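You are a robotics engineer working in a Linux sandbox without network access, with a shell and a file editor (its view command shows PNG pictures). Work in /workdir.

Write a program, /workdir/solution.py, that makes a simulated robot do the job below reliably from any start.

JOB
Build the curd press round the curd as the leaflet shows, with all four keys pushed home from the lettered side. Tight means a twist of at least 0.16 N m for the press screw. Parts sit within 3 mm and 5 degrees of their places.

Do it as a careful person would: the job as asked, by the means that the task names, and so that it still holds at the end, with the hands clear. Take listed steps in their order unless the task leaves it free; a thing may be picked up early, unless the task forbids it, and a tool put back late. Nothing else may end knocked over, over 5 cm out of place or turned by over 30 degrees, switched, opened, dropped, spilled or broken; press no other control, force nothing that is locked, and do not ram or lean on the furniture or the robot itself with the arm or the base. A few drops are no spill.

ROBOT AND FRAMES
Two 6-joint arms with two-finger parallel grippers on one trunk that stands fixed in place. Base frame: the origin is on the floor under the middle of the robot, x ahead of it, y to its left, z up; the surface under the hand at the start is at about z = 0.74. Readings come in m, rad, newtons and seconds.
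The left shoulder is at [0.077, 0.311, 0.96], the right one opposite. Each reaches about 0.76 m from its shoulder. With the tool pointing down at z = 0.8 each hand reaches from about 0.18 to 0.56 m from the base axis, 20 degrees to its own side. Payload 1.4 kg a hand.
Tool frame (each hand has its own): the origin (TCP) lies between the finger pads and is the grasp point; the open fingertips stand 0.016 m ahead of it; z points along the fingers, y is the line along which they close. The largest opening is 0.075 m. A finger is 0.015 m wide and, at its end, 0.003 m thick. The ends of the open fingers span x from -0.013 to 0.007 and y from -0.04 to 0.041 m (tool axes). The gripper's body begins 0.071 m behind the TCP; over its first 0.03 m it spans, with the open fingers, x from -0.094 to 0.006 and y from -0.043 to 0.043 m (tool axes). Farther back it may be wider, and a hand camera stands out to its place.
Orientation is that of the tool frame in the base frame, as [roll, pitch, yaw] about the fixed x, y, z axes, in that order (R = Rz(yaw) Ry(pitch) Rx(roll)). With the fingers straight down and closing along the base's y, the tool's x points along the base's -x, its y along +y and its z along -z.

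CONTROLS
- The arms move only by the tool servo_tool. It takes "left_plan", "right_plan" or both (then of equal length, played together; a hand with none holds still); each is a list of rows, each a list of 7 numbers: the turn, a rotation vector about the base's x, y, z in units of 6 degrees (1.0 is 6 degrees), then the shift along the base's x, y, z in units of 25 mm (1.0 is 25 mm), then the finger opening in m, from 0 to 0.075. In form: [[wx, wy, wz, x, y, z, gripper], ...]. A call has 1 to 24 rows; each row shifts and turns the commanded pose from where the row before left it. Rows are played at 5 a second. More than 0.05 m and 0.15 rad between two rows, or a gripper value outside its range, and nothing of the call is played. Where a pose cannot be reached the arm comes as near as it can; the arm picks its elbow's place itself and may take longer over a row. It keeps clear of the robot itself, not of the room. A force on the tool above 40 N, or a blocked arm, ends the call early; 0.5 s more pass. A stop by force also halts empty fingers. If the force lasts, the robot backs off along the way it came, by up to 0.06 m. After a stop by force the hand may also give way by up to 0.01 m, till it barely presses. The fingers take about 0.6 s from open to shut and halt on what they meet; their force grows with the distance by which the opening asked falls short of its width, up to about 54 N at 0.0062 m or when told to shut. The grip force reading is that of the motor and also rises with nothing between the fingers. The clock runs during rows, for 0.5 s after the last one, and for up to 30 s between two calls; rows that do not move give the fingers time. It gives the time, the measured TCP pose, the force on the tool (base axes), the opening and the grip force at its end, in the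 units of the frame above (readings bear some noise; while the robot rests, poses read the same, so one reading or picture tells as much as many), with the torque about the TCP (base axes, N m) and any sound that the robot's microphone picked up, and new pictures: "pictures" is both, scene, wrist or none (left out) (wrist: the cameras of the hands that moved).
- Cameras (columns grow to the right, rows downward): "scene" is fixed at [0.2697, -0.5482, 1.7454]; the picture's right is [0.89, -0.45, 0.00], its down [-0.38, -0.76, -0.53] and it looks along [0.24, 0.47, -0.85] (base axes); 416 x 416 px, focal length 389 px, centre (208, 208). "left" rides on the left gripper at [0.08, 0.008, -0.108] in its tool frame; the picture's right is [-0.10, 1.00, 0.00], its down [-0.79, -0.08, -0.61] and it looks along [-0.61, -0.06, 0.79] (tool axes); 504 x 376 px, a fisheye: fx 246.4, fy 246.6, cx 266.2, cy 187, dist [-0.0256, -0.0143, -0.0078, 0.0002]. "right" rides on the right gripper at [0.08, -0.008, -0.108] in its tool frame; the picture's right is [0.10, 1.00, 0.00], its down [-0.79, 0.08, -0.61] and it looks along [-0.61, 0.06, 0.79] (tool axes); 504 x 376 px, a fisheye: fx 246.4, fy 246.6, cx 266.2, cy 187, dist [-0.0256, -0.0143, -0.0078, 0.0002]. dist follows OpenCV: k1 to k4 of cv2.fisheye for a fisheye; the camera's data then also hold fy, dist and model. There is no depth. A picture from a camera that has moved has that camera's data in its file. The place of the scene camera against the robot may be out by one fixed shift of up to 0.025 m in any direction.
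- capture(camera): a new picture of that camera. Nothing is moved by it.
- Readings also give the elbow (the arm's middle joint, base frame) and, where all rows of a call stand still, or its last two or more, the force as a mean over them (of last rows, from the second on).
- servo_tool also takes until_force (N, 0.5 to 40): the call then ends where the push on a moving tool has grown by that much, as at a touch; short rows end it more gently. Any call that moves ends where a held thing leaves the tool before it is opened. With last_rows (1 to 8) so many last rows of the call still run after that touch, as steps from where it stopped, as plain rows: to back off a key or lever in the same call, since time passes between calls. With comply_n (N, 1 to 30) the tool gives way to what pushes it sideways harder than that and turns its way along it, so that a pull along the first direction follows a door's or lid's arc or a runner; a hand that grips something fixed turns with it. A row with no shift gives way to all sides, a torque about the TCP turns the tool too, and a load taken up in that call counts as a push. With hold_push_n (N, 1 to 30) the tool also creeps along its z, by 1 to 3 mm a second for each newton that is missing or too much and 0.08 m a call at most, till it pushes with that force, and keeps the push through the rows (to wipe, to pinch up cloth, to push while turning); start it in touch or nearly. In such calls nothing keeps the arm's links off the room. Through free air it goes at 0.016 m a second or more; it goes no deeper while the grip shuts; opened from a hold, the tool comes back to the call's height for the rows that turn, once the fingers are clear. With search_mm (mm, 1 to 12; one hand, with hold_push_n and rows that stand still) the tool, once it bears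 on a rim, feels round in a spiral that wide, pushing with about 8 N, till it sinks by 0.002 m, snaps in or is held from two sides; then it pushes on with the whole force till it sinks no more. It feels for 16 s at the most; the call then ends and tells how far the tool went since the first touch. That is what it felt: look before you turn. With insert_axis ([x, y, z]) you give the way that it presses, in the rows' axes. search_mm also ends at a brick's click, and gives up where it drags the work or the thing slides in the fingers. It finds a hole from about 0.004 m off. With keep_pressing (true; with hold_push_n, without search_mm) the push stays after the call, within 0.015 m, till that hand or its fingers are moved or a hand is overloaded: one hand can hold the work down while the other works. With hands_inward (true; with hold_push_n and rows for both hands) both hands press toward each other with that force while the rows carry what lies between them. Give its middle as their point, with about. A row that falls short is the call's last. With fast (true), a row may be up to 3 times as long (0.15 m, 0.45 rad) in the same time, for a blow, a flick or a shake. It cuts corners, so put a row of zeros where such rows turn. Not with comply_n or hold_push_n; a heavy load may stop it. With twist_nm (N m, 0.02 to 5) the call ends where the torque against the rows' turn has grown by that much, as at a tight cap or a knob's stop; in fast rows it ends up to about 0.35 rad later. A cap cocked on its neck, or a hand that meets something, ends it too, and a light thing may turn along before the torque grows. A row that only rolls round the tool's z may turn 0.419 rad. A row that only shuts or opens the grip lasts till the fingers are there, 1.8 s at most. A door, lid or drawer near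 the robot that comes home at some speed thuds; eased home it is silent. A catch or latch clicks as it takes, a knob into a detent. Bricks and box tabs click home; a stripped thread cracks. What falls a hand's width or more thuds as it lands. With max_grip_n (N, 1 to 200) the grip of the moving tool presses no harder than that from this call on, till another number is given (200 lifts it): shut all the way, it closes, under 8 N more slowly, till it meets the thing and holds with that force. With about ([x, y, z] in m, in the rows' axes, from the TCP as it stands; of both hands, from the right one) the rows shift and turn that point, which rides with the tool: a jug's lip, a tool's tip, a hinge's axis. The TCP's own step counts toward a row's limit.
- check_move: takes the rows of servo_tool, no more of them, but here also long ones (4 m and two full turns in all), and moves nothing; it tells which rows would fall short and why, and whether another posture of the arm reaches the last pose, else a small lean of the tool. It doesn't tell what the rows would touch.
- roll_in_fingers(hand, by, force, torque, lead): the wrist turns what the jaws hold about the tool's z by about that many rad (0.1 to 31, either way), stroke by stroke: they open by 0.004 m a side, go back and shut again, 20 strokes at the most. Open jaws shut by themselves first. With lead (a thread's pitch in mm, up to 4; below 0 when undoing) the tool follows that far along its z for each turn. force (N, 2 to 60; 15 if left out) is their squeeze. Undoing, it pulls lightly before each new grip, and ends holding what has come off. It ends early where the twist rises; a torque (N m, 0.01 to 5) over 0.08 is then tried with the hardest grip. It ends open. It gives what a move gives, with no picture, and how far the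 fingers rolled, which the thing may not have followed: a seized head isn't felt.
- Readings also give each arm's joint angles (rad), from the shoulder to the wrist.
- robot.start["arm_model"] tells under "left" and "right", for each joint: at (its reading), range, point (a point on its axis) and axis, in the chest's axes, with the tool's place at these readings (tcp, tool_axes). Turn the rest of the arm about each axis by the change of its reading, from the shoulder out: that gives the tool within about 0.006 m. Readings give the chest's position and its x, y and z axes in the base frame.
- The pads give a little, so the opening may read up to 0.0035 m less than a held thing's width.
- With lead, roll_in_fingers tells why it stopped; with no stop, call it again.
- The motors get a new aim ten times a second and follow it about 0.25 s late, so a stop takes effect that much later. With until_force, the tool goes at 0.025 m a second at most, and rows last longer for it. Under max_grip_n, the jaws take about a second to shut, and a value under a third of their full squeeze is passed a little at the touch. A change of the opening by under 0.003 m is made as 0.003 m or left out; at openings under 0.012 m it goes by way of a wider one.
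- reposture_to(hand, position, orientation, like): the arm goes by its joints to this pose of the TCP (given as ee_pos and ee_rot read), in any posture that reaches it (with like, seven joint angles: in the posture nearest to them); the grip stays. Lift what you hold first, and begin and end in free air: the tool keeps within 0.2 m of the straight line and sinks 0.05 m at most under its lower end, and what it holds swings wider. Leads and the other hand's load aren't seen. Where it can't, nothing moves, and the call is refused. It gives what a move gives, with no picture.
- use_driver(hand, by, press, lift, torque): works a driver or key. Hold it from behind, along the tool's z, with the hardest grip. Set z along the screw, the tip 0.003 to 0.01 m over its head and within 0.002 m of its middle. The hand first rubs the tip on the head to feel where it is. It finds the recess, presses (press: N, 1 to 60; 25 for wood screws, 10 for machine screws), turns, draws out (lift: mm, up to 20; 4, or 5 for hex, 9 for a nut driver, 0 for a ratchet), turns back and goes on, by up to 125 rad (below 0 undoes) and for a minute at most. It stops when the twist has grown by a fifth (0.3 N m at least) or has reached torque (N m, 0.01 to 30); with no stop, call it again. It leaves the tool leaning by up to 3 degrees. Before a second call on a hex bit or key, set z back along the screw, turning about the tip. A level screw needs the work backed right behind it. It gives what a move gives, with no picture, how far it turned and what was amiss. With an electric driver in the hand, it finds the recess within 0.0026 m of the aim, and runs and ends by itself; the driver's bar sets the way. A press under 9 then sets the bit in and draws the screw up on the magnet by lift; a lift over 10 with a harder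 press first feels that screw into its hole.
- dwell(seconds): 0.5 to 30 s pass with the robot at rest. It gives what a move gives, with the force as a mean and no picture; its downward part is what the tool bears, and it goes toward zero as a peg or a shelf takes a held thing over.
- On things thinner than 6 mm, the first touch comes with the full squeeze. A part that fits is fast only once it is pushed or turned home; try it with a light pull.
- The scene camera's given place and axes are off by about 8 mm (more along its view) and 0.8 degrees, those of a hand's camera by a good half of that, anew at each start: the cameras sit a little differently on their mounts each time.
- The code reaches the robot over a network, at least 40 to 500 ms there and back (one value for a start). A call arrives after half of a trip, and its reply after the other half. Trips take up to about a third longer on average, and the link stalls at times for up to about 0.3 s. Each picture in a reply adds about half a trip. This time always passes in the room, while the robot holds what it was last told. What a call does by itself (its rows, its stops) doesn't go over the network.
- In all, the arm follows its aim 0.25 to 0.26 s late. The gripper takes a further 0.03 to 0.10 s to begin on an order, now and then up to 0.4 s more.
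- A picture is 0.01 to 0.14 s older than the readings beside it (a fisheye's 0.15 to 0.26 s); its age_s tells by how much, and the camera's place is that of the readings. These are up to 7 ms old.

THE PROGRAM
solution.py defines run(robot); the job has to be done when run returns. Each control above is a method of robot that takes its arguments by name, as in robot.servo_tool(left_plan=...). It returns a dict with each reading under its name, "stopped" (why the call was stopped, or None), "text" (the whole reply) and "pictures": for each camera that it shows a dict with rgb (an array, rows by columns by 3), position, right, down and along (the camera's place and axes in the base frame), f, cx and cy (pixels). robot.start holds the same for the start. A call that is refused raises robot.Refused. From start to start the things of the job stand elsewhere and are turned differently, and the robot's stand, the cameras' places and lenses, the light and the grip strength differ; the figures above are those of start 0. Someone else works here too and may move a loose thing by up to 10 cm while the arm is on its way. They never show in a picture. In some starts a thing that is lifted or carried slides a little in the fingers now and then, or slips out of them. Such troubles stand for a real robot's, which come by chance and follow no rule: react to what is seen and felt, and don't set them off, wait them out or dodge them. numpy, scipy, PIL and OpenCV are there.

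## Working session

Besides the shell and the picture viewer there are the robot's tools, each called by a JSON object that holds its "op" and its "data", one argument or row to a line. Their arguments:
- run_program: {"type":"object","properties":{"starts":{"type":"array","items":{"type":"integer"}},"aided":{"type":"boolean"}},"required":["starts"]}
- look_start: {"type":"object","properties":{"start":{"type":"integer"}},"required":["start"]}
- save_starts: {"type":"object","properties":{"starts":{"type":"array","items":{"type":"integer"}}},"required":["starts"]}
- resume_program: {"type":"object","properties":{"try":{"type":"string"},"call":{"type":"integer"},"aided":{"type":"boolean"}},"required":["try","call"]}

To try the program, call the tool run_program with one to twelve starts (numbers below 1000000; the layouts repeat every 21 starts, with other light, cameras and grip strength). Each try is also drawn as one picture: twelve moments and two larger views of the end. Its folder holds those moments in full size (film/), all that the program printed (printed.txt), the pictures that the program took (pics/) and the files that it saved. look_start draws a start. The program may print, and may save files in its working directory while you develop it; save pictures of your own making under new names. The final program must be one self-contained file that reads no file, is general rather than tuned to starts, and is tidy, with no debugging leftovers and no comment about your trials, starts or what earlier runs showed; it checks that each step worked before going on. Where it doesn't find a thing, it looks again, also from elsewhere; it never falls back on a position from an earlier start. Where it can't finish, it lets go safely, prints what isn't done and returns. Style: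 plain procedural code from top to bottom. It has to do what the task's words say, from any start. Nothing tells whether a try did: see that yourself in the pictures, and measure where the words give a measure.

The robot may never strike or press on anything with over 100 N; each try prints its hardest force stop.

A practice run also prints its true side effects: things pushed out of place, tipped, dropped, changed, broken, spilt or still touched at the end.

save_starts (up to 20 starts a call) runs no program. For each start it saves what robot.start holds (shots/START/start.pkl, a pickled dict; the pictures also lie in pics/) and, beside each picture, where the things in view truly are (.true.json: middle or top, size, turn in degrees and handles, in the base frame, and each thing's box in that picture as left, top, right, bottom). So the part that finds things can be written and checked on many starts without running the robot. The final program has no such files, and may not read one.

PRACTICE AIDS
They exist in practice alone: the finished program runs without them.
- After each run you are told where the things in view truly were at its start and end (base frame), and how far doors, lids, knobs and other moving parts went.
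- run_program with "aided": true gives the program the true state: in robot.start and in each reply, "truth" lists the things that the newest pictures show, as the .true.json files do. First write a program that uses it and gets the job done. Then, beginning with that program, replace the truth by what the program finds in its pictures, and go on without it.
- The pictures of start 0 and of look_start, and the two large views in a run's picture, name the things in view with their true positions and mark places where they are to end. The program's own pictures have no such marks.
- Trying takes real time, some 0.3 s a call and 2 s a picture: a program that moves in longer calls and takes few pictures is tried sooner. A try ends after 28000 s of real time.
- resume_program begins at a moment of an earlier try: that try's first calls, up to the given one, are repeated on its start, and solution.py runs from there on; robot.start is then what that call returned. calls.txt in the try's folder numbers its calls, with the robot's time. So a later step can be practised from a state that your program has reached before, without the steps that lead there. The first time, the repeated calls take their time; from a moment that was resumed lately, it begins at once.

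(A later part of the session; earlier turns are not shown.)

View /workdir/tmp/b.png

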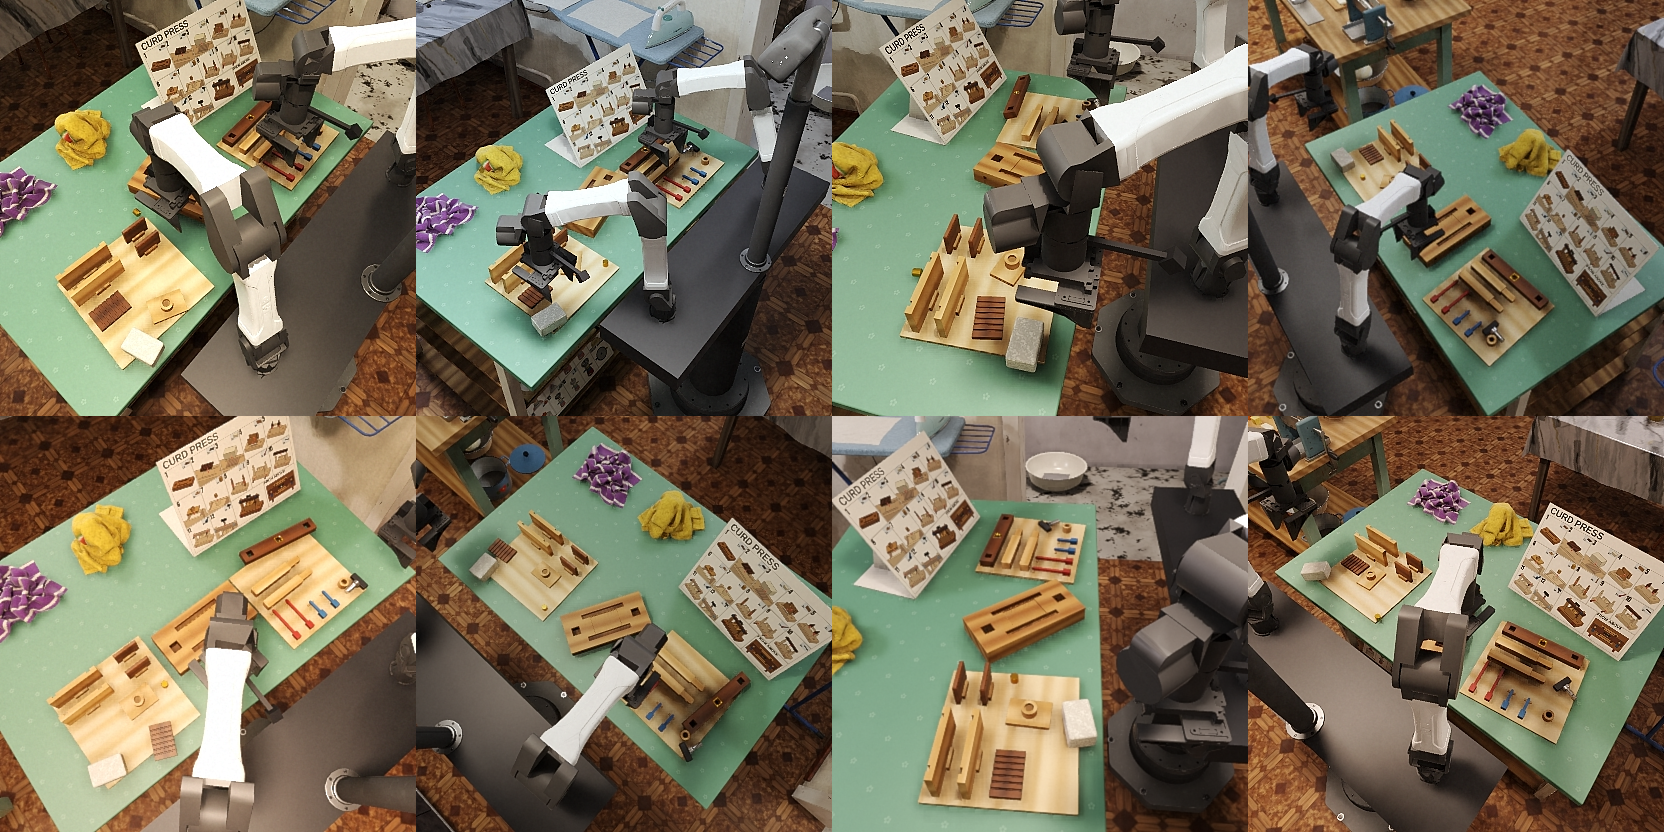

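```bash
cd /workdir; python3 - <<'EOF'
import json,pickle
import numpy as np
d=pickle.load(open('shots/0/start.pkl','rb'))
p=d['pictures']['scene']
def ray(u,v): return p['along']+p['right']*(u-p['cx'])/p['f']+p['down']*(v-p['cy'])/p['f']
def at(u,v,z):
    r=ray(u,v);return p['position']+r*(z-p['position'][2])/r[2]
print(at(773/3,650/3,.74),at(1068/3,1022/3,.74))
for z in (.9,.95,1.0,1.05): print(at(952/3,412/3,z))
print('table',at(157/3,327/3,.74),at(738/3,145/3,.74),at(525/3,1247/3,.74),at(1247/3,1010/3,.74))
print('tray',at(450/3,835/3,.75),at(738/3,743/3,.75),at(548/3,1168/3,.75),at(812/3,1070/3,.75))
for s in (0,1,5):
    d=pickle.load(open(f'shots/{s}/start.pkl','rb'))
    for h in ('left','right'):
        m=d['arm_model'][h]
        from scipy.spatial.transform import Rotation as Ro
        pts=np.array(m['point']+[m['tcp']]);ax=np.array(m['axis']);T=np.array(m['tool_axes'])
        # bring to reference
        ref=np.array([0,0,0,np.pi/2,np.pi/2,np.pi/2,0])
        ax=np.vstack([ax,T])
        for j in range(7):
            if j==2: continue
            R=Ro.from_rotvec(ax[j]/np.linalg.norm(ax[j])*(ref[j]-m['at'][j])).as_matrix()
            pts[j+1:]=(pts[j+1:]-pts[j])@R.T+pts[j]; ax[j+1:]=ax[j+1:]@R.T
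        print(s,h);print(np.round(pts,4).tolist());print(np.round(ax,3).tolist())
EOF
```

```text
[ 0.66802508 -0.0838789   0.74      ] [ 0.70577796 -0.5066098   0.74      ]
[ 0.89308077 -0.00502089  0.9       ]
[ 0.85621179 -0.03714646  0.95      ]
[ 0.8193428  -0.06927203  1.        ]
[ 0.78247382 -0.1013976   1.05      ]
table [0.23314245 0.63777655 0.74      ] [1.02960114 0.62703611 0.74      ] [ 0.23152618 -0.45594144  0.74      ] [ 0.84665782 -0.56596451  0.74      ]
tray [ 0.30497204 -0.12591305  0.75      ] [ 0.58284248 -0.161876    0.75      ] [ 0.27003488 -0.41511495  0.75      ] [ 0.49189126 -0.44471789  0.75      ]
0 left
[[0.06, 0.3, -0.0409], [0.08, 0.3, 0.0], [0.08, 0.3, 0.0], [0.08, 0.2999, 0.264], [0.325, 0.3, 0.324], [0.3645, 0.3, 0.25], [0.325, 0.3, 0.2147], [0.281, 0.3, 0.0837]]
[[0.0, 0.0, -1.0], [0.0, 1.0, 0.0], [0.0, 0.0, 0.0], [0.0, 1.0, -0.0], [0.0, 1.0, 0.0], [1.0, -0.0, -0.0], [0.0, 0.0, 1.0], [-1.0, 0.0, 0.0], [0.0, 1.0, -0.0], [-0.0, -0.0, -1.0]]
0 right
[[0.06, -0.3, -0.0409], [0.08, -0.3, -0.0], [0.08, -0.3, -0.0], [0.08, -0.3, 0.264], [0.3249, -0.3, 0.3241], [0.3645, -0.3001, 0.25], [0.325, -0.3, 0.2147], [0.281, -0.3, 0.0837]]
[[0.0, 0.0, 1.0], [0.0, 1.0, 0.0], [0.0, 0.0, 0.0], [0.0, 1.0, -0.0], [0.0, 1.0, -0.0], [-1.0, 0.0, -0.0], [0.0, 0.0, -1.0], [-1.0, 0.0, -0.0], [0.0, 1.0, 0.0], [0.0, 0.0, -1.0]]
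1 left
[[0.06, 0.3, -0.0409], [0.08, 0.2999, -0.0], [0.08, 0.2999, -0.0], [0.08, 0.3, 0.264], [0.325, 0.2999, 0.324], [0.3644, 0.3, 0.25], [0.325, 0.3, 0.2147], [0.281, 0.3, 0.0837]]
[[0.0, 0.0, -1.0], [0.0, 1.0, 0.0], [0.0, 0.0, 0.0], [0.0, 1.0, 0.0], [0.0, 1.0, 0.0], [1.0, -0.0, 0.0], [-0.0, -0.0, 1.0], [-1.0, 0.0, -0.0], [0.0, 1.0, 0.0], [0.0, 0.0, -1.0]]
1 right
[[0.06, -0.3, -0.0409], [0.08, -0.3, -0.0], [0.08, -0.3, -0.0], [0.08, -0.3, 0.264], [0.325, -0.3, 0.324], [0.3645, -0.3, 0.2501], [0.325, -0.3, 0.2147], [0.2809, -0.3, 0.0837]]
[[0.0, 0.0, 1.0], [0.0, 1.0, 0.0], [0.0, 0.0, 0.0], [0.0, 1.0, 0.0], [0.0, 1.0, 0.0], [-1.0, 0.0, -0.0], [0.0, 0.0, -1.0], [-1.0, 0.0, -0.0], [-0.0, 1.0, 0.0], [0.0, 0.0, -1.0]]
5 left
[[0.06, 0.3, -0.0409], [0.08, 0.3, -0.0], [0.08, 0.3, -0.0], [0.08, 0.3, 0.264], [0.3251, 0.3, 0.324], [0.3645, 0.3, 0.25], [0.325, 0.3, 0.2147], [0.281, 0.3, 0.0837]]
[[0.0, 0.0, -1.0], [-0.0, 1.0, 0.0], [0.0, 0.0, 0.0], [-0.0, 1.0, 0.0], [-0.0, 1.0, 0.0], [1.0, 0.0, 0.0], [-0.0, 0.0, 1.0], [-1.0, 0.0, -0.0], [0.0, 1.0, -0.0], [0.0, -0.0, -1.0]]
5 right
[[0.06, -0.3, -0.0409], [0.08, -0.2999, 0.0], [0.08, -0.2999, 0.0], [0.08, -0.2999, 0.264], [0.325, -0.3, 0.3239], [0.3645, -0.3, 0.25], [0.325, -0.3, 0.2146], [0.281, -0.3, 0.0837]]
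[[0.0, 0.0, 1.0], [0.0, 1.0, 0.0], [0.0, 0.0, 0.0], [0.0, 1.0, 0.0], [0.0, 1.0, 0.0], [-1.0, 0.0, 0.0], [-0.0, -0.0, -1.0], [-1.0, -0.0, 0.0], [-0.0, 1.0, -0.0], [-0.0, -0.0, -1.0]]
```

```bash
cd /workdir; cat > dev/lib0.py <<'EOF'
import numpy as np, pickle, time
from scipy.spatial.transform import Rotation as Ro
from PIL import Image
np.set_printoptions(precision=4,suppress=True,linewidth=200)
DOWN=np.array([[-1.,0,0],[0,1,0],[0,0,-1]])
def rot(ax,deg): return Ro.from_rotvec(np.radians(deg)*np.array({'x':[1,0,0],'y':[0,1,0],'z':[0,0,1]}[ax],float)).as_matrix()
class S: pass
def init(robot):
    S.robot=robot;S.last=robot.start;S.grip={'left':.075,'right':.075};S.n=0
def pose(h):
    return np.array(S.last[h+'_ee_pos']),Ro.from_euler('xyz',S.last[h+'_ee_rot']).as_matrix()
def step(h,dp,dw,g=None,v=.04,w=.12,hold=0,**kw):
    n=max(1,int(np.ceil(max(np.linalg.norm(dp)/v,np.linalg.norm(dw)/w))))
    if g is not None:S.grip[h]=g
    rows=[list(np.r_[np.array(dw)/n/np.radians(6),np.array(dp)/n/.025,S.grip[h]])]*n+[[0,0,0,0,0,0,S.grip[h]]]*hold
    for i in range(0,len(rows),24):
        S.last=S.robot.servo_tool(**{h+'_plan':[[float(x) for x in r] for r in rows[i:i+24]]},**kw)
        if S.last['stopped']: print('STOP',S.last['stopped']);break
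    return S.last
def goto(h,p,R,g=None,**kw):
    p0,R0=pose(h)
    step(h,np.array(p)-p0,Ro.from_matrix(R@R0.T).as_rotvec(),g,**kw)
    p1,R1=pose(h)
    print('goto',h,np.array(p),'err mm',np.round((p1-p)*1000,1),'deg',np.round(np.degrees(Ro.from_matrix(R1@R.T).as_rotvec()),2),'F',S.last[h+'_contact_force'],'q',S.last[h+'_joint angles'])
def snap(cam,tag=''):
    r=S.robot.capture(camera=cam)
    S.n+=1
    pickle.dump(dict(r=r,last={k:v for k,v in S.last.items() if k!='pictures'}),open(f'snap{S.n:03d}_{cam}{tag}.pkl','wb'))
    return r
EOF
cat dev/lib0.py > solution.py; cat >> solution.py <<'EOF'
def run(robot):
    init(robot)
    import os,sys
    print(os.getcwd(),os.listdir('.'),[m for m in dir(robot) if m[0]!='_'])
    p,R=pose('right')
    for i in range(3):
        step('right',[0,0,0],[0,0,0]);print(pose('right')[0])
    print(S.last['text'])
    print(S.last.keys())
    goto('right',[.40,-.3,1.0],DOWN)
    goto('right',[.40,-.3,1.0],DOWN)
    r=snap('right');print(r['text'],r.keys())
    R=rot('y',-45)@DOWN
    goto('right',[.58,-.3,.98],R);snap('right')
    for z,x in((.93,.68),(.87,.65),(.82,.62)):
        for y in (-.16,-.26,-.36,-.46):
            goto('right',[x,y,z+.04],R,hold=2);snap('right')
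    goto('right',[.45,-.3,1.0],DOWN)
    snap('scene')
EOF
```

```text
(no output)
```

{"op": "run_program", "data": {
  "starts": [0],
  "aided": true
}}

```text
start 0: the program ran to its end; ended at 42 s after 34 calls; force stops 0; side effects: none; picture: runs/003_start0/film.png
truly, at the start (base frame, m): press base middle [0.459, -0.004, 0.762], turned -20.0 degrees; drain plate middle [0.423, 0.424, 0.755], turned -87.0 degrees; curd block middle [0.325, 0.465, 0.77], turned 42.0 degrees; grooved board middle [0.546, 0.411, 0.787], turned -87.0 degrees; end board middle [0.554, 0.256, 0.781], turned -87.0 degrees; press upright middle [0.484, -0.261, 0.763], turned 99.0 degrees; grooved board middle [0.491, 0.408, 0.787], turned -87.0 degrees; end board middle [0.5, 0.253, 0.781], turned -87.0 degrees; press upright middle [0.433, -0.254, 0.763], turned 99.0 degrees; long key middle [0.368, -0.167, 0.758], turned -97.0 degrees; long key middle [0.362, -0.217, 0.758], turned -97.0 degrees; short key middle [0.333, -0.263, 0.758], turned -97.0 degrees; short key middle [0.327, -0.313, 0.758], turned -97.0 degrees; press follower middle [0.406, 0.301, 0.765], turned -87.0 degrees; thrust pad middle [0.352, 0.25, 0.759], turned -32.0 degrees; press beam middle [0.552, -0.352, 0.761], turned 68.0 degrees
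truly, at the end (base frame, m): press base middle [0.459, -0.004, 0.762], turned -20.0 degrees; drain plate middle [0.423, 0.424, 0.755], turned -87.0 degrees; curd block middle [0.325, 0.465, 0.77], turned 42.0 degrees; grooved board middle [0.546, 0.411, 0.787], turned -87.0 degrees; end board middle [0.554, 0.256, 0.781], turned -87.0 degrees; press upright middle [0.484, -0.261, 0.763], turned 99.0 degrees; grooved board middle [0.491, 0.408, 0.787], turned -87.0 degrees; end board middle [0.5, 0.253, 0.781], turned -87.0 degrees; press upright middle [0.433, -0.254, 0.763], turned 99.0 degrees; long key middle [0.368, -0.167, 0.758], turned -97.0 degrees; long key middle [0.362, -0.217, 0.758], turned -97.0 degrees; short key middle [0.333, -0.263, 0.758], turned -97.0 degrees; short key middle [0.327, -0.313, 0.758], turned -97.0 degrees; press follower middle [0.406, 0.301, 0.765], turned -87.0 degrees; thrust pad middle [0.352, 0.25, 0.759], turned -32.0 degrees; press beam middle [0.552, -0.352, 0.761], turned 68.0 degrees
out the tool's z of", 'chest position', 'chest axes', 'truth', 'pictures'])
goto right [ 0.4 -0.3  1. ] err mm [ 0.6 -2.6  0.5] deg [-0.44  0.   -0.38] F [-9.3, 0.9, -4.5] q [-0.005, 0.457, 0.0, 1.18, 1.506, 1.578, 0.002]
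goto right [ 0.4 -0.3  1. ] err mm [1.6 0.5 0.8] deg [ 0.32 -0.34 -0.02] F [4.4, -0.6, 1.5] q [-0.002, 0.456, 0.0, 1.18, 1.501, 1.566, -0.002]
taken dict_keys(['stopped', 'text', 'taken', 'truth', 'pictures'])
goto right [ 0.58 -0.3   0.98] err mm [-2.   1.2  2.8] deg [0.06 0.02 0.44] F [0.2, 0.2, 2.1] q [0.0, 0.421, 0.0, 1.457, 0.478, 1.566, -0.003]
goto right [ 0.68 -0.16  0.97] err mm [-8.8 -8.9 -1.5] deg [-0.23  0.42  0.27] F [-5.1, -1.1, 0.2] q [0.244, 1.11, 0.0, 0.318, 0.949, 1.74, 0.169]
goto right [ 0.68 -0.26  0.97] err mm [-0.6 -1.4 -7.6] deg [-0.01  0.48 -0.68] F [0.9, 0.1, 0.7] q [0.073, 0.97, 0.0, 0.618, 0.778, 1.632, 0.061]
goto right [ 0.68 -0.36  0.97] err mm [2.1 0.7 9.5] deg [ 0.06 -1.01 -0.03] F [-3.9, -0.3, 0.1] q [-0.11, 1.007, 0.0, 0.492, 0.843, 1.492, -0.075]
goto right [ 0.68 -0.46  0.97] err mm [-1.6 56.5  0.5] deg [-0.31 -0.26  0.07] F [2.3, -0.8, 1.1] q [-0.192, 1.068, 0.0, 0.401, 0.89, 1.436, -0.141]
goto right [ 0.65 -0.16  0.91] err mm [0.2 0.4 1.1] deg [0.51 0.02 0.95] F [-1.2, -0.8, -0.9] q [0.267, 0.853, 0.0, 1.038, 0.478, 1.742, 0.185]
goto right [ 0.65 -0.26  0.91] err mm [ 0.4 -1.4 -4.3] deg [-0.35  0.31 -1.13] F [3.8, 1.1, 0.0] q [0.082, 0.78, 0.0, 1.19, 0.393, 1.646, 0.068]
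goto right [ 0.65 -0.36  0.91] err mm [-1.9  1.2  2.9] deg [ 0.23 -0.32  0.14] F [-1.5, 0.3, -0.7] q [-0.119, 0.763, 0.0, 1.199, 0.394, 1.482, -0.084]
goto right [ 0.65 -0.46  0.91] err mm [-0.3  2.1  2.5] deg [-0.31 -0.21  0.07] F [-4.3, 1.8, -0.8] q [-0.304, 0.881, 0.0, 0.984, 0.511, 1.36, -0.222]
goto right [ 0.62 -0.16  0.86] err mm [-2.1 -2.8 -2.4] deg [0.51 0.08 0.49] F [-2.9, -0.6, 0.0] q [0.279, 0.77, 0.0, 1.407, 0.199, 1.756, 0.201]
goto right [ 0.62 -0.26  0.86] err mm [ 0.7  0.5 -4.2] deg [-0.27  0.71 -0.47] F [1.6, 0.0, -0.3] q [0.087, 0.723, 0.0, 1.496, 0.154, 1.642, 0.065]
goto right [ 0.62 -0.36  0.86] err mm [ 1.4 -1.8  0.1] deg [-0.23 -0.21 -0.02] F [1.2, 0.0, 0.2] q [-0.129, 0.717, 0.0, 1.494, 0.145, 1.482, -0.093]
goto right [ 0.62 -0.46  0.86] err mm [-0.5  1.6  6.3] deg [ 0.22 -0.61  0.02] F [-3.0, 0.5, 0.7] q [-0.325, 0.785, 0.0, 1.346, 0.243, 1.339, -0.229]
goto right [ 0.45 -0.3   1.  ] err mm [ 11.5 -12.4 -14.1] deg [ 0.67 -3.38  0.23] F [-9.0, 0.9, -3.9] q [-0.033, 0.688, 0.0, 0.866, 1.529, 1.557, -0.037]
```

```bash
cd /workdir; ls runs/003_start0 runs/003_start0/*/; head -c 5000 runs/003_start0/printed.txt; head -8 runs/003_start0/calls.txt
```

```text
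runs/003_start0:
calls.txt
film
film.png
pics
printed.txt
snap001_right.pkl
snap002_right.pkl
snap003_right.pkl
snap004_right.pkl
snap005_right.pkl
snap006_right.pkl
snap007_right.pkl
snap008_right.pkl
snap009_right.pkl
snap010_right.pkl
snap011_right.pkl
snap012_right.pkl
snap013_right.pkl
snap014_right.pkl
snap015_scene.pkl
solution.py

runs/003_start0/film/:
00_0s.png
01_6s.png
02_11s.png
03_11s.png
04_16s.png
05_23s.png
06_28s.png
07_34s.png
08_39s.png
09_39s.png
10_42s.png
11_42s.png

runs/003_start0/pics/:
000_left.json
000_left.png
000_right.json
000_right.png
000_scene.json
000_scene.png
007_right.json
007_right.png
009_right.json
009_right.png
012_right.json
012_right.png
014_right.json
014_right.png
016_right.json
016_right.png
019_right.json
019_right.png
021_right.json
021_right.png
024_right.json
024_right.png
026_right.json
026_right.png
028_right.json
028_right.png
031_right.json
031_right.png
034_right.json
034_right.png
036_right.json
036_right.png
038_right.json
038_right.png
041_scene.json
041_scene.png
/workdir/runs/003_start0 ['.link', 'solution.py', 'printed.txt', 'pics'] ['Refused', 'start']
[ 0.3064 -0.1396  0.9775]
[ 0.3064 -0.1396  0.9775]
[ 0.3064 -0.1396  0.9775]
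time: 3.1
left_ee_pos: [0.2643, 0.4647, 1.0071]
left_ee_rot: [3.124, 0.0, 3.14]
left_contact_force: [-0.2, 0.2, 0.3]
left_mean force: [-0.29, -0.15, 0.21]
left_ft_torque: [-0.05, -0.01, 0.02]
left_gripper_width: 0.0751
left_gripper_force: 0.1
left_joint angles: [-0.578, 0.093, 0.0, 1.62, 1.419, 1.585, -0.578]
left_elbow: [0.097, 0.3239, 1.2228]
right_ee_pos: [0.3064, -0.1396, 0.9775]
right_ee_rot: [3.138, 0.014, -3.141]
right_contact_force: [0.7, -0.1, 0.2]
right_mean force: [0.05, -0.22, -0.09]
right_ft_torque: [-0.01, 0.02, -0.05]
right_gripper_width: 0.0751
right_gripper_force: 0.1
right_joint angles: [0.506, 0.215, 0.0, 1.595, 1.318, 1.574, 0.506]
right_elbow: [0.1271, -0.2629, 1.2181]
right joints allow a turn about the tool's z of: [1.571, -2.618]
chest position: [0.0001, -0.0, 0.9601]
chest axes: [[1.0, 0.0, 0.0], [0.0, 1.0, 0.0], [0.0, 0.0, 1.0]]
dict_keys(['stopped', 'text', 'time', 'left_ee_pos', 'left_ee_rot', 'left_contact_force', 'left_mean force', 'left_ft_torque', 'left_gripper_width', 'left_gripper_force', 'left_joint angles', 'left_elbow', 'right_ee_pos', 'right_ee_rot', 'right_contact_force', 'right_mean force', 'right_ft_torque', 'right_gripper_width', 'right_gripper_force', 'right_joint angles', 'right_elbow', "right joints allow a turn about the tool's z of", 'chest position', 'chest axes', 'truth', 'pictures'])
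goto right [ 0.4 -0.3  1. ] err mm [ 0.6 -2.6  0.5] deg [-0.44  0.   -0.38] F [-9.3, 0.9, -4.5] q [-0.005, 0.457, 0.0, 1.18, 1.506, 1.578, 0.002]
goto right [ 0.4 -0.3  1. ] err mm [1.6 0.5 0.8] deg [ 0.32 -0.34 -0.02] F [4.4, -0.6, 1.5] q [-0.002, 0.456, 0.0, 1.18, 1.501, 1.566, -0.002]
taken dict_keys(['stopped', 'text', 'taken', 'truth', 'pictures'])
goto right [ 0.58 -0.3   0.98] err mm [-2.   1.2  2.8] deg [0.06 0.02 0.44] F [0.2, 0.2, 2.1] q [0.0, 0.421, 0.0, 1.457, 0.478, 1.566, -0.003]
goto right [ 0.68 -0.16  0.97] err mm [-8.8 -8.9 -1.5] deg [-0.23  0.42  0.27] F [-5.1, -1.1, 0.2] q [0.244, 1.11, 0.0, 0.318, 0.949, 1.74, 0.169]
goto right [ 0.68 -0.26  0.97] err mm [-0.6 -1.4 -7.6] deg [-0.01  0.48 -0.68] F [0.9, 0.1, 0.7] q [0.073, 0.97, 0.0, 0.618, 0.778, 1.632, 0.061]
goto right [ 0.68 -0.36  0.97] err mm [2.1 0.7 9.5] deg [ 0.06 -1.01 -0.03] F [-3.9, -0.3, 0.1] q [-0.11, 1.007, 0.0, 0.492, 0.843, 1.492, -0.075]
goto right [ 0.68 -0.46  0.97] err mm [-1.6 56.5  0.5] deg [-0.31 -0.26  0.07] F [2.3, -0.8, 1.1] q [-0.192, 1.068, 0.0, 0.401, 0.89, 1.436, -0.141]
goto right [ 0.65 -0.16  0.91] err mm [0.2 0.4 1.1] deg [0.51 0.02 0.95] F [-1.2, -0.8, -0.9] q [0.267, 0.853, 0.0, 1.038, 0.478, 1.742, 0.185]
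goto right [ 0.65 -0.26  0.91] err mm [ 0.4 -1.4 -4.3] deg [-0.35  0.31 -1.13] F [3.8, 1.1, 0.0] q [0.082, 0.78, 0.0, 1.19, 0.393, 1.646, 0.068]
goto right [ 0.65 -0.36  0.91] err mm [-1.9  1.2  2.9] deg [ 0.23 -0.32  0.14] F [-1.5, 0.3, -0.7] q [-0.119, 0.763, 0.0, 1.199, 0.394, 1.482, -0.084]
goto right [ 0.65 -0.46  0.91] err mm [-0.3  2.1  2.5] deg [-0.31 -0.21  0.07] F [-4.3, 1.8, -0.8] q [-0.304, 0.881, 0.0, 0.984, 0.511, 1.36, -0.222]
goto right [ 0.62 -0.16  0.86] err mm [-2.1 -2.8 -2.4] deg [0.51 0.08 0.49] F [-2.9, -0.6, 0.0] q [0.279, 0.77, 0.0, 1.407, 0.199, 1.756, 0.201]
goto right [ 0.62 -0.26  0.86] err mm [ 0.7  0.5 -4.2] deg [-0.27  0.71 -0.47] F [1.6, 0.0, -0.3] q [0.087, 0.723, 0.0, 1.496, 0.154, 1.642, 0.065]
goto right [ 0.62 -0.36  0.86] err mm [ 1.4 -1.8  0.1] deg [-0.23 -0.21 -0.02] F [1.2, 0.0, 0.2] q [-0.129, 0.717, 0.0, 1.494, 0.145, 1.482, -0.093]
goto right [ 0.62 -0.46  0.86] err mm [-0.5  1.6  6.3] deg [ 0.22 -0.61  0.02] F [-3.0, 0.5, 0.7] q [-0.325, 0.785, 0.0, 1.346, 0.243, 1.339, -0.229]
goto right [ 0.45 -0.3   1.  ] err mm [ 11.5 -12.4 -14.1] deg [ 0.67 -3.38  0.23] F [-9.0, 0.9, -3.9] q [-0.033, 0.688, 0.0, 0.866, 1.529, 1.557, -0.037]
1 0.9 s servo_tool
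2 2.0 s servo_tool
3 3.1 s servo_tool
4 5.0 s servo_tool
5 6.0 s servo_tool
6 6.4 s capture
7 8.8 s servo_tool
8 9.1 s capture
```

View /workdir/runs/003_start0/film.png

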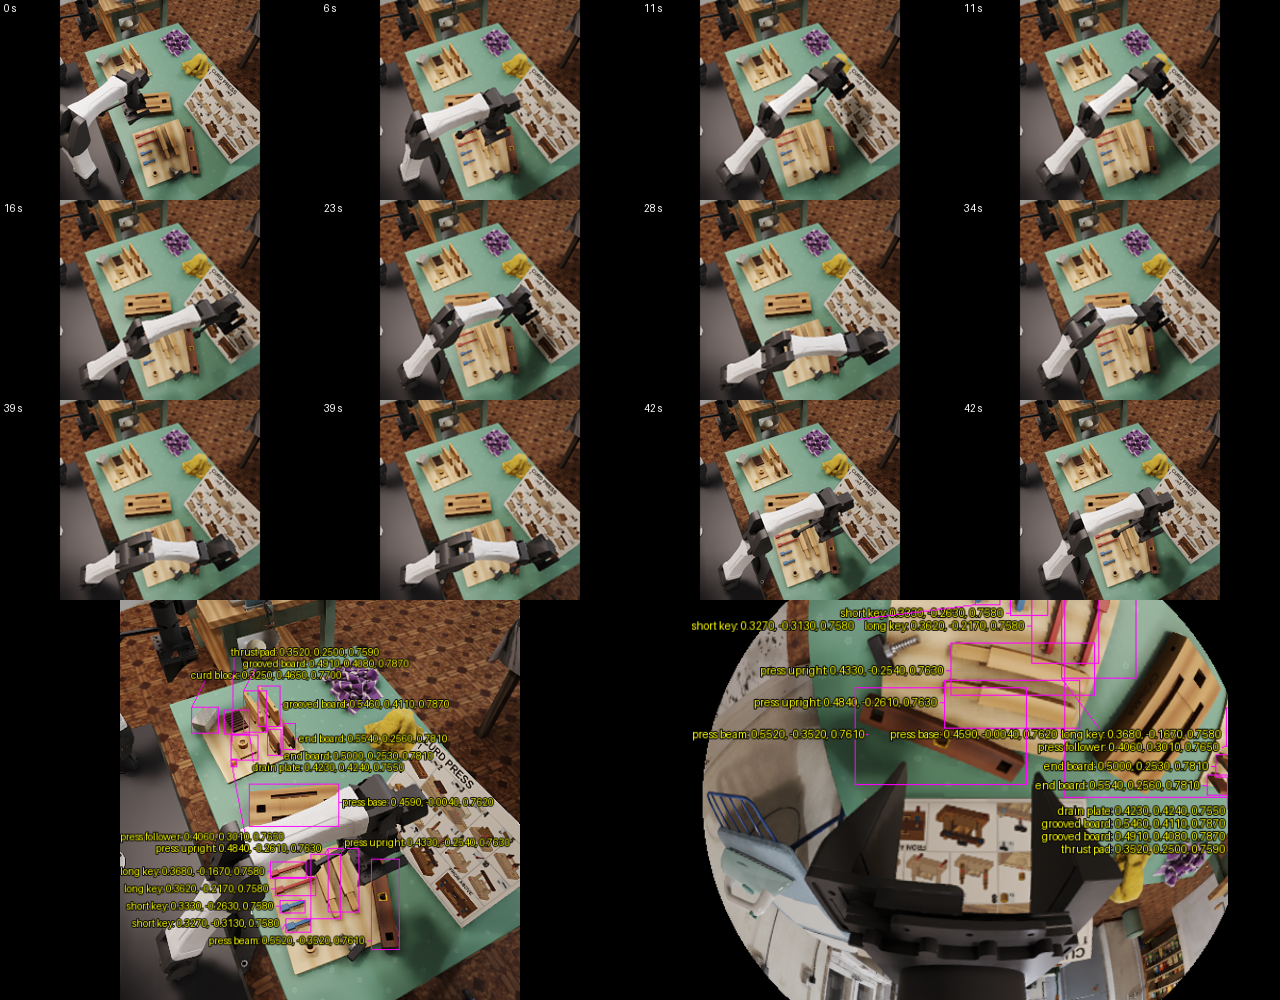

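```bash
cd /workdir; cat > dev/cam.py <<'EOF'
import numpy as np, cv2, json, pickle
from PIL import Image
def load(png):
    p=json.load(open(png[:-4]+'.json'))
    p={k:(np.array(v) if isinstance(v,list) else v) for k,v in p.items()}
    p['rgb']=np.array(Image.open(png).convert('RGB'));return p
def project(p,X):
    X=np.asarray(X,float)
    c=(X-p['position'])@np.array([p['right'],p['down'],p['along']]).T
    if 'dist' not in p: return np.stack([p['cx']+p['f']*c[...,0]/c[...,2],p['cy']+p['f']*c[...,1]/c[...,2]],-1)
    r=np.hypot(c[...,0],c[...,1])+1e-12;t=np.arctan2(r,c[...,2]);k=p['dist'];t2=t*t
    d=t*(1+t2*(k[0]+t2*(k[1]+t2*(k[2]+t2*k[3]))))
    return np.stack([p['cx']+p['f']*d*c[...,0]/r,p['cy']+p['fy']*d*c[...,1]/r],-1)
def plane(p,o,a,b,w,h):
    U,V=np.meshgrid(np.arange(w),np.arange(h))
    X=np.array(o)+U[...,None]*np.array(a)+V[...,None]*np.array(b)
    uv=project(p,X).astype(np.float32)
    return cv2.remap(p['rgb'],uv[...,0],uv[...,1],cv2.INTER_CUBIC)
def undist(p,f=500,w=900,h=700,up=0.35,flip=True):
    al=p['along']*np.cos(up)-p['down']*np.sin(up);dn=p['down']*np.cos(up)+p['along']*np.sin(up);r=p['right']
    if flip: dn=-dn;r=-r
    return plane(p,p['position']+al-r*w/2/f-dn*h/2/f,r/f,dn/f,w,h)
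EOF
python3 - <<'EOF'
import sys;sys.path.insert(0,'dev')
from cam import *
import glob
F=sorted(glob.glob('runs/003_start0/pics/0*_right.png'))[3:]
ims=[np.rot90(load(f)['rgb'],2) for f in F]
Image.fromarray(np.vstack([np.hstack(ims[i:i+4]) for i in (0,4,8)])).save('tmp/a.png')
EOF
```

```text
(no output)
```

View /workdir/tmp/a.png

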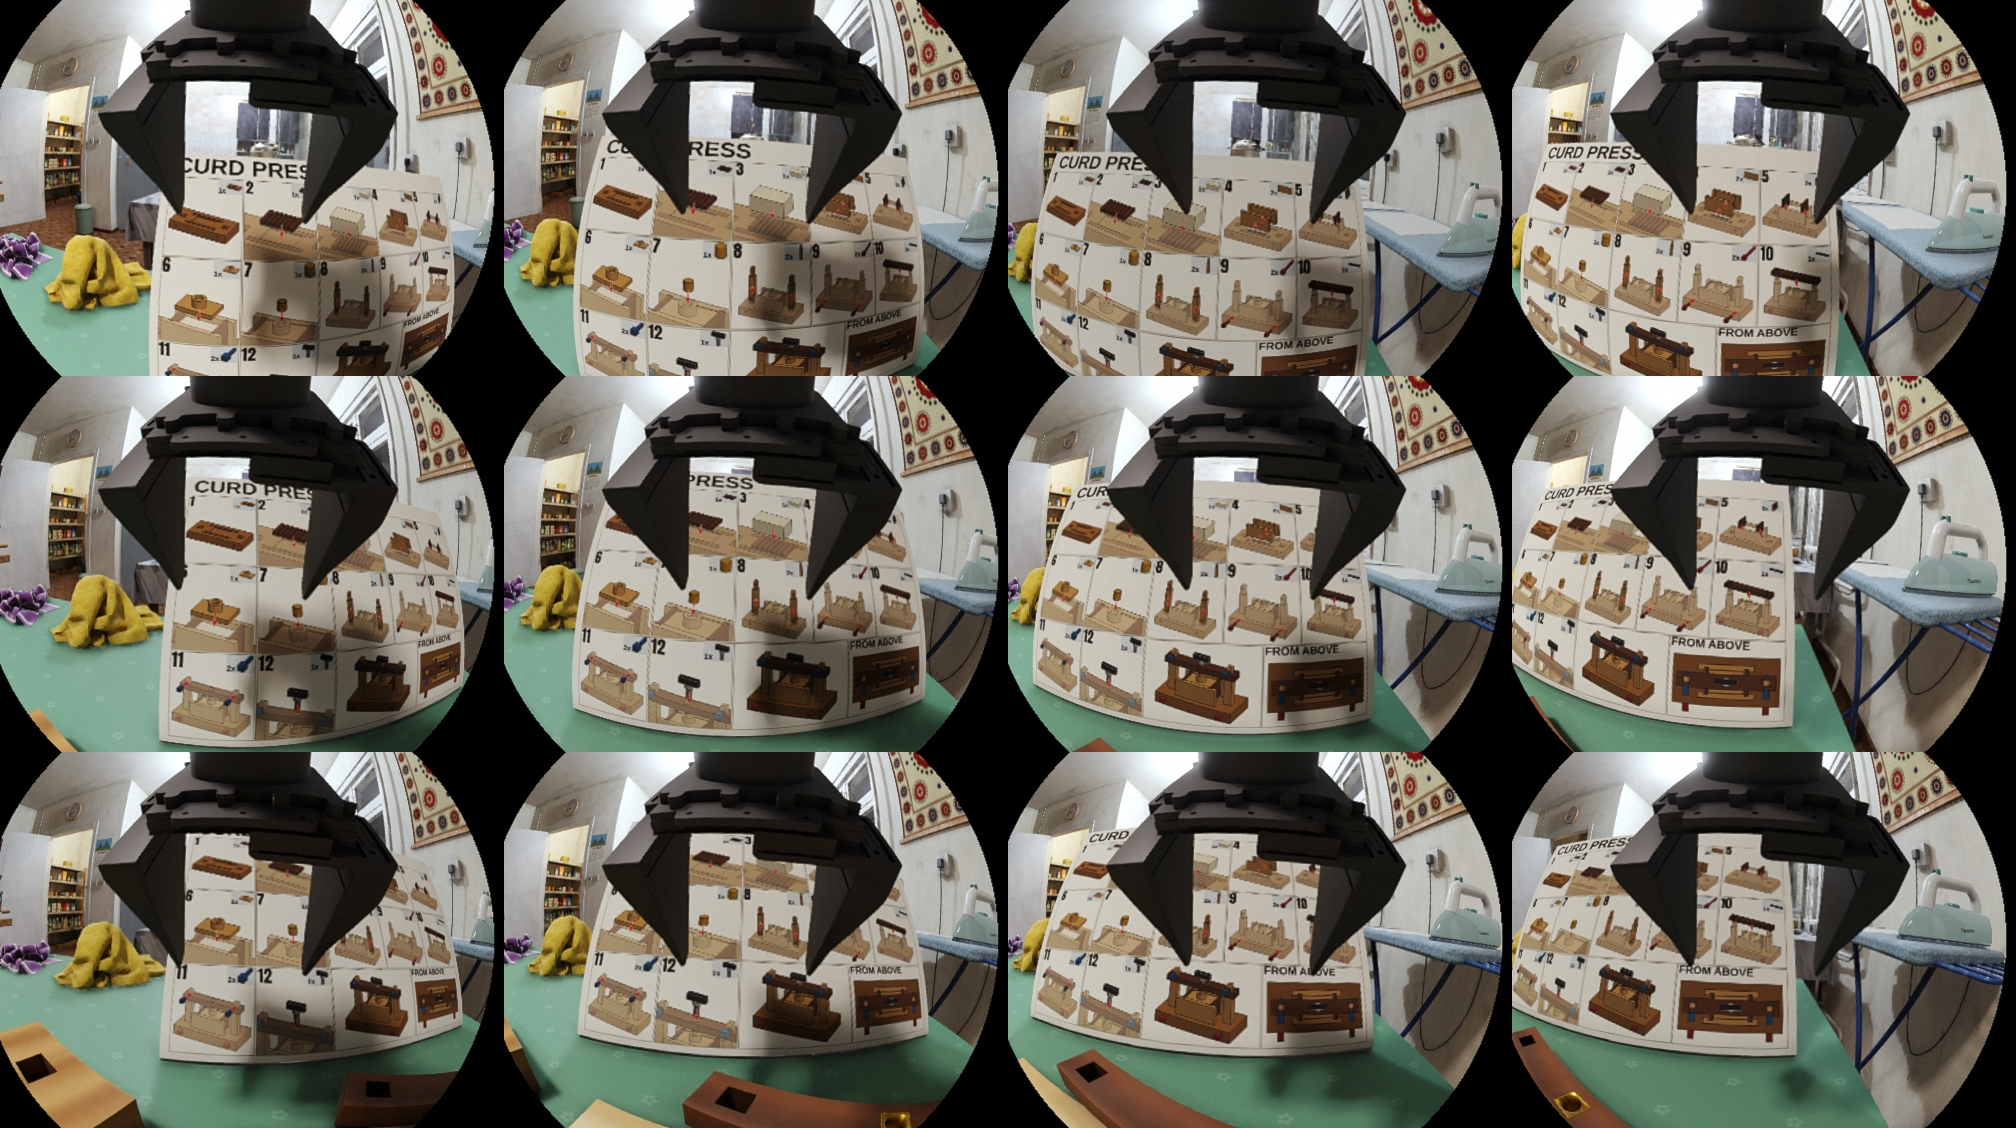

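```bash
cd /workdir; python3 - <<'EOF'
import sys;sys.path.insert(0,'dev')
from cam import *
import glob
F=sorted(glob.glob('runs/003_start0/pics/0*_right.png'))[3:]
def crop(i,x0,y0,x1,y1,s=4):
    im=Image.fromarray(np.rot90(load(F[i])['rgb'],2)).crop((x0,y0,x1,y1));return im.resize((im.width*s,im.height*s),Image.LANCZOS)
S=Image.new('RGB',(1700,1500))
S.paste(crop(0,150,170,360,360),(0,0));S.paste(crop(2,140,160,350,350),(850,0))
S.paste(crop(8,160,200,370,320),(0,770));S.paste(crop(10,130,200,370,320),(800,770));
S=S.crop((0,0,1700,1260))
S.save('tmp/a.png')
EOF
```

```text
(no output)
```

View /workdir/tmp/a.png

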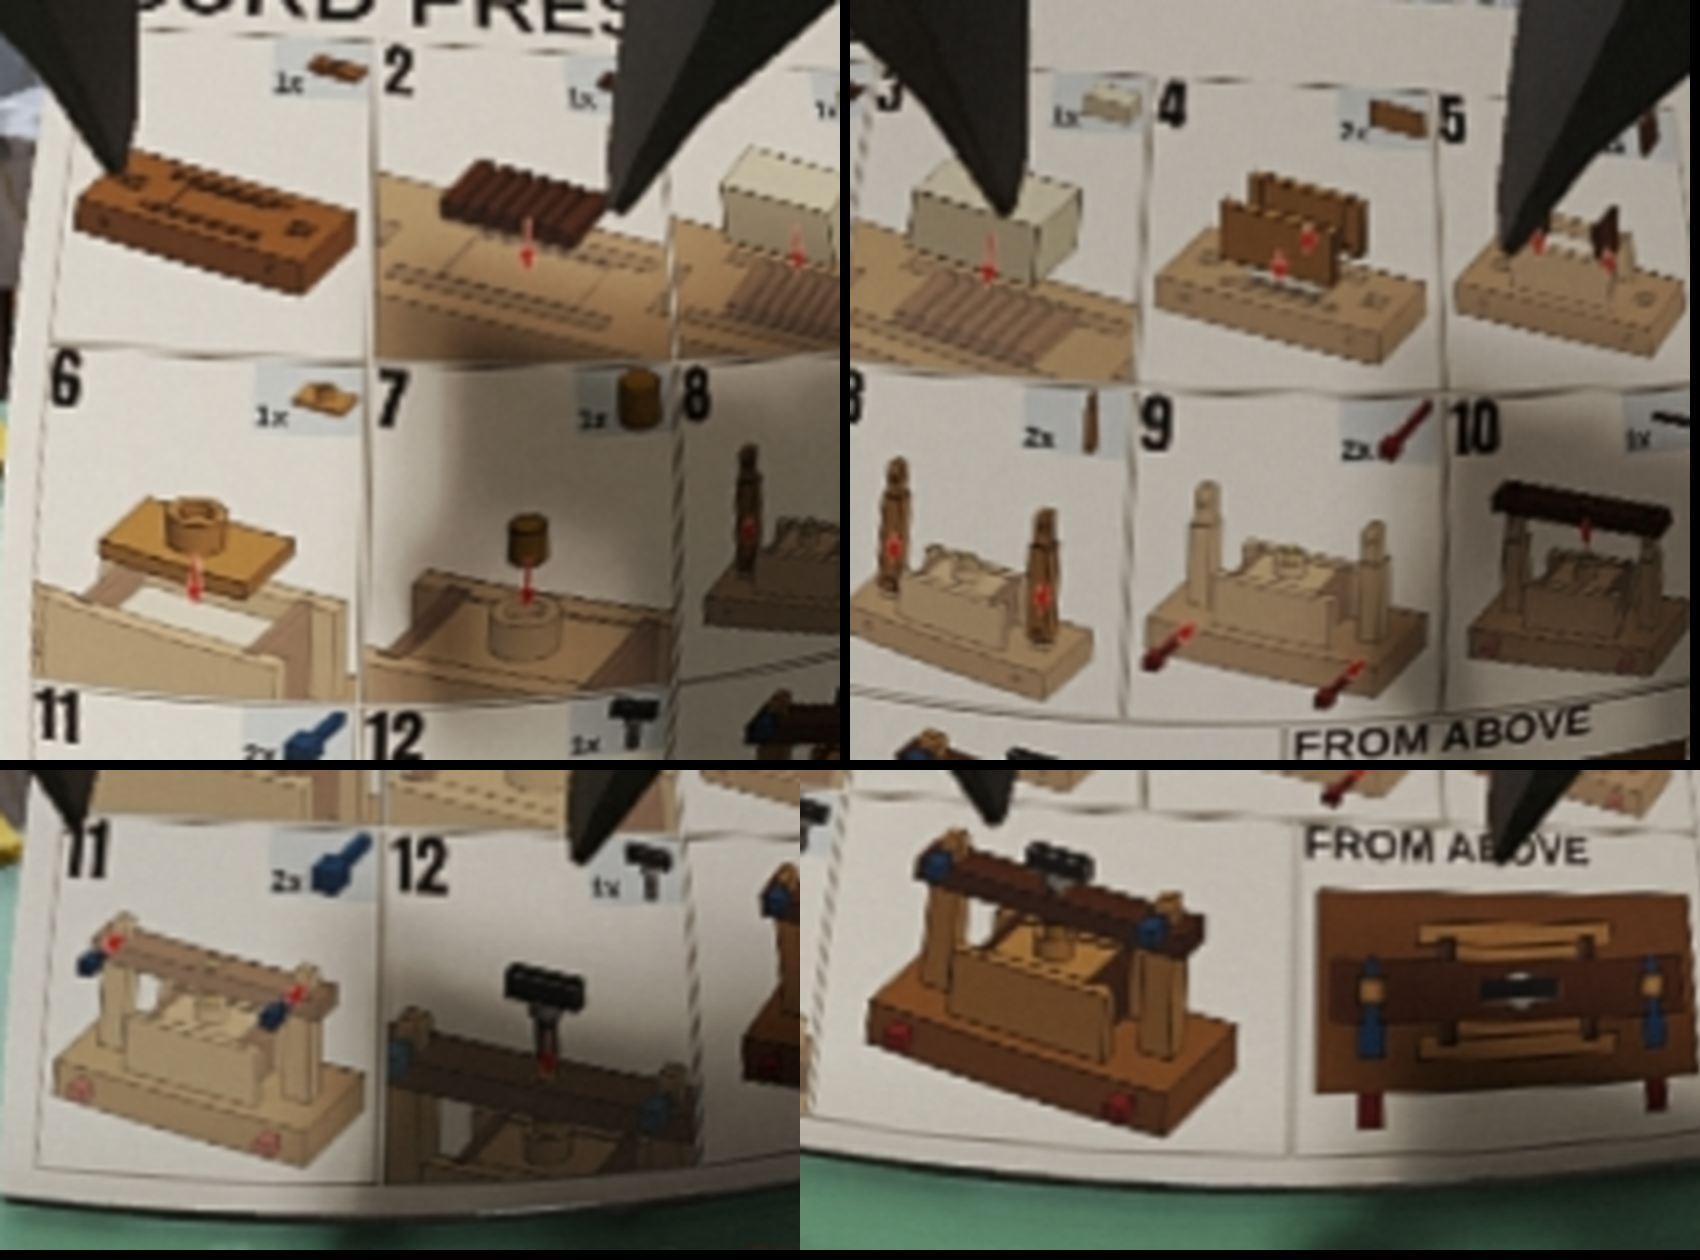

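```bash
cd /workdir; cat dev/lib0.py > solution.py; cat >> solution.py <<'EOF'
def view(h,target,yaw,tilt,dist,off=.04):
    R=rot('z',yaw)@rot('y',-tilt)@DOWN
    p=np.array(target)-R[:,2]*dist-R[:,0]*off
    p0,R0=pose(h)
    goto(h,p,R,hold=1);r=snap(h);
def run(robot):
    init(robot)
    h='right'
    view(h,[.35,-.19,.76],0,0,.06,.03)
    view(h,[.33,-.29,.76],0,0,.06,.03)
    view(h,[.33,-.39,.76],0,0,.07,.03)
    view(h,[.43,-.41,.76],0,0,.07,.03)
    view(h,[.45,-.32,.76],0,10,.06,.0)
    view(h,[.45,-.19,.76],0,10,.06,.0)
    view(h,[.55,-.35,.77],0,30,.05,.0)
    view(h,[.45,-.26,.76],80,0,.08,.0)
    view(h,[.35,-.24,.76],80,0,.06,.0)
    view(h,[.35,-.24,.76],80,0,.15,.0)
    view(h,[.44,-.05,.78],60,20,.08,.0)
    view(h,[.38,-.02,.78],70,20,.05,.0)
    view(h,[.38,-.02,.78],0,0,.07,.0)
    view(h,[.38,-.02,.78],0,0,.15,.0)
    goto(h,[.3,-.35,.97],DOWN)
    h='left'
    view(h,[.33,.46,.79],0,0,.07,.02)
    view(h,[.42,.42,.76],0,0,.08,.02)
    view(h,[.50,.41,.82],0,15,.05,.0)
    view(h,[.52,.26,.82],0,15,.05,.0)
    view(h,[.39,.28,.78],0,0,.05,.0)
    view(h,[.45,.28,.82],0,0,.1,.0)
    view(h,[.51,.42,.82],-70,10,.07,.0)
    view(h,[.45,.28,.82],-70,10,.1,.0)
    view(h,[.47,.05,.78],-70,20,.09,.0)
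    view(h,[.40,.06,.78],-90,25,.06,.0)
    goto(h,[.3,.35,.97],DOWN)
    snap('scene')
EOF
```

```text
(no output)
```

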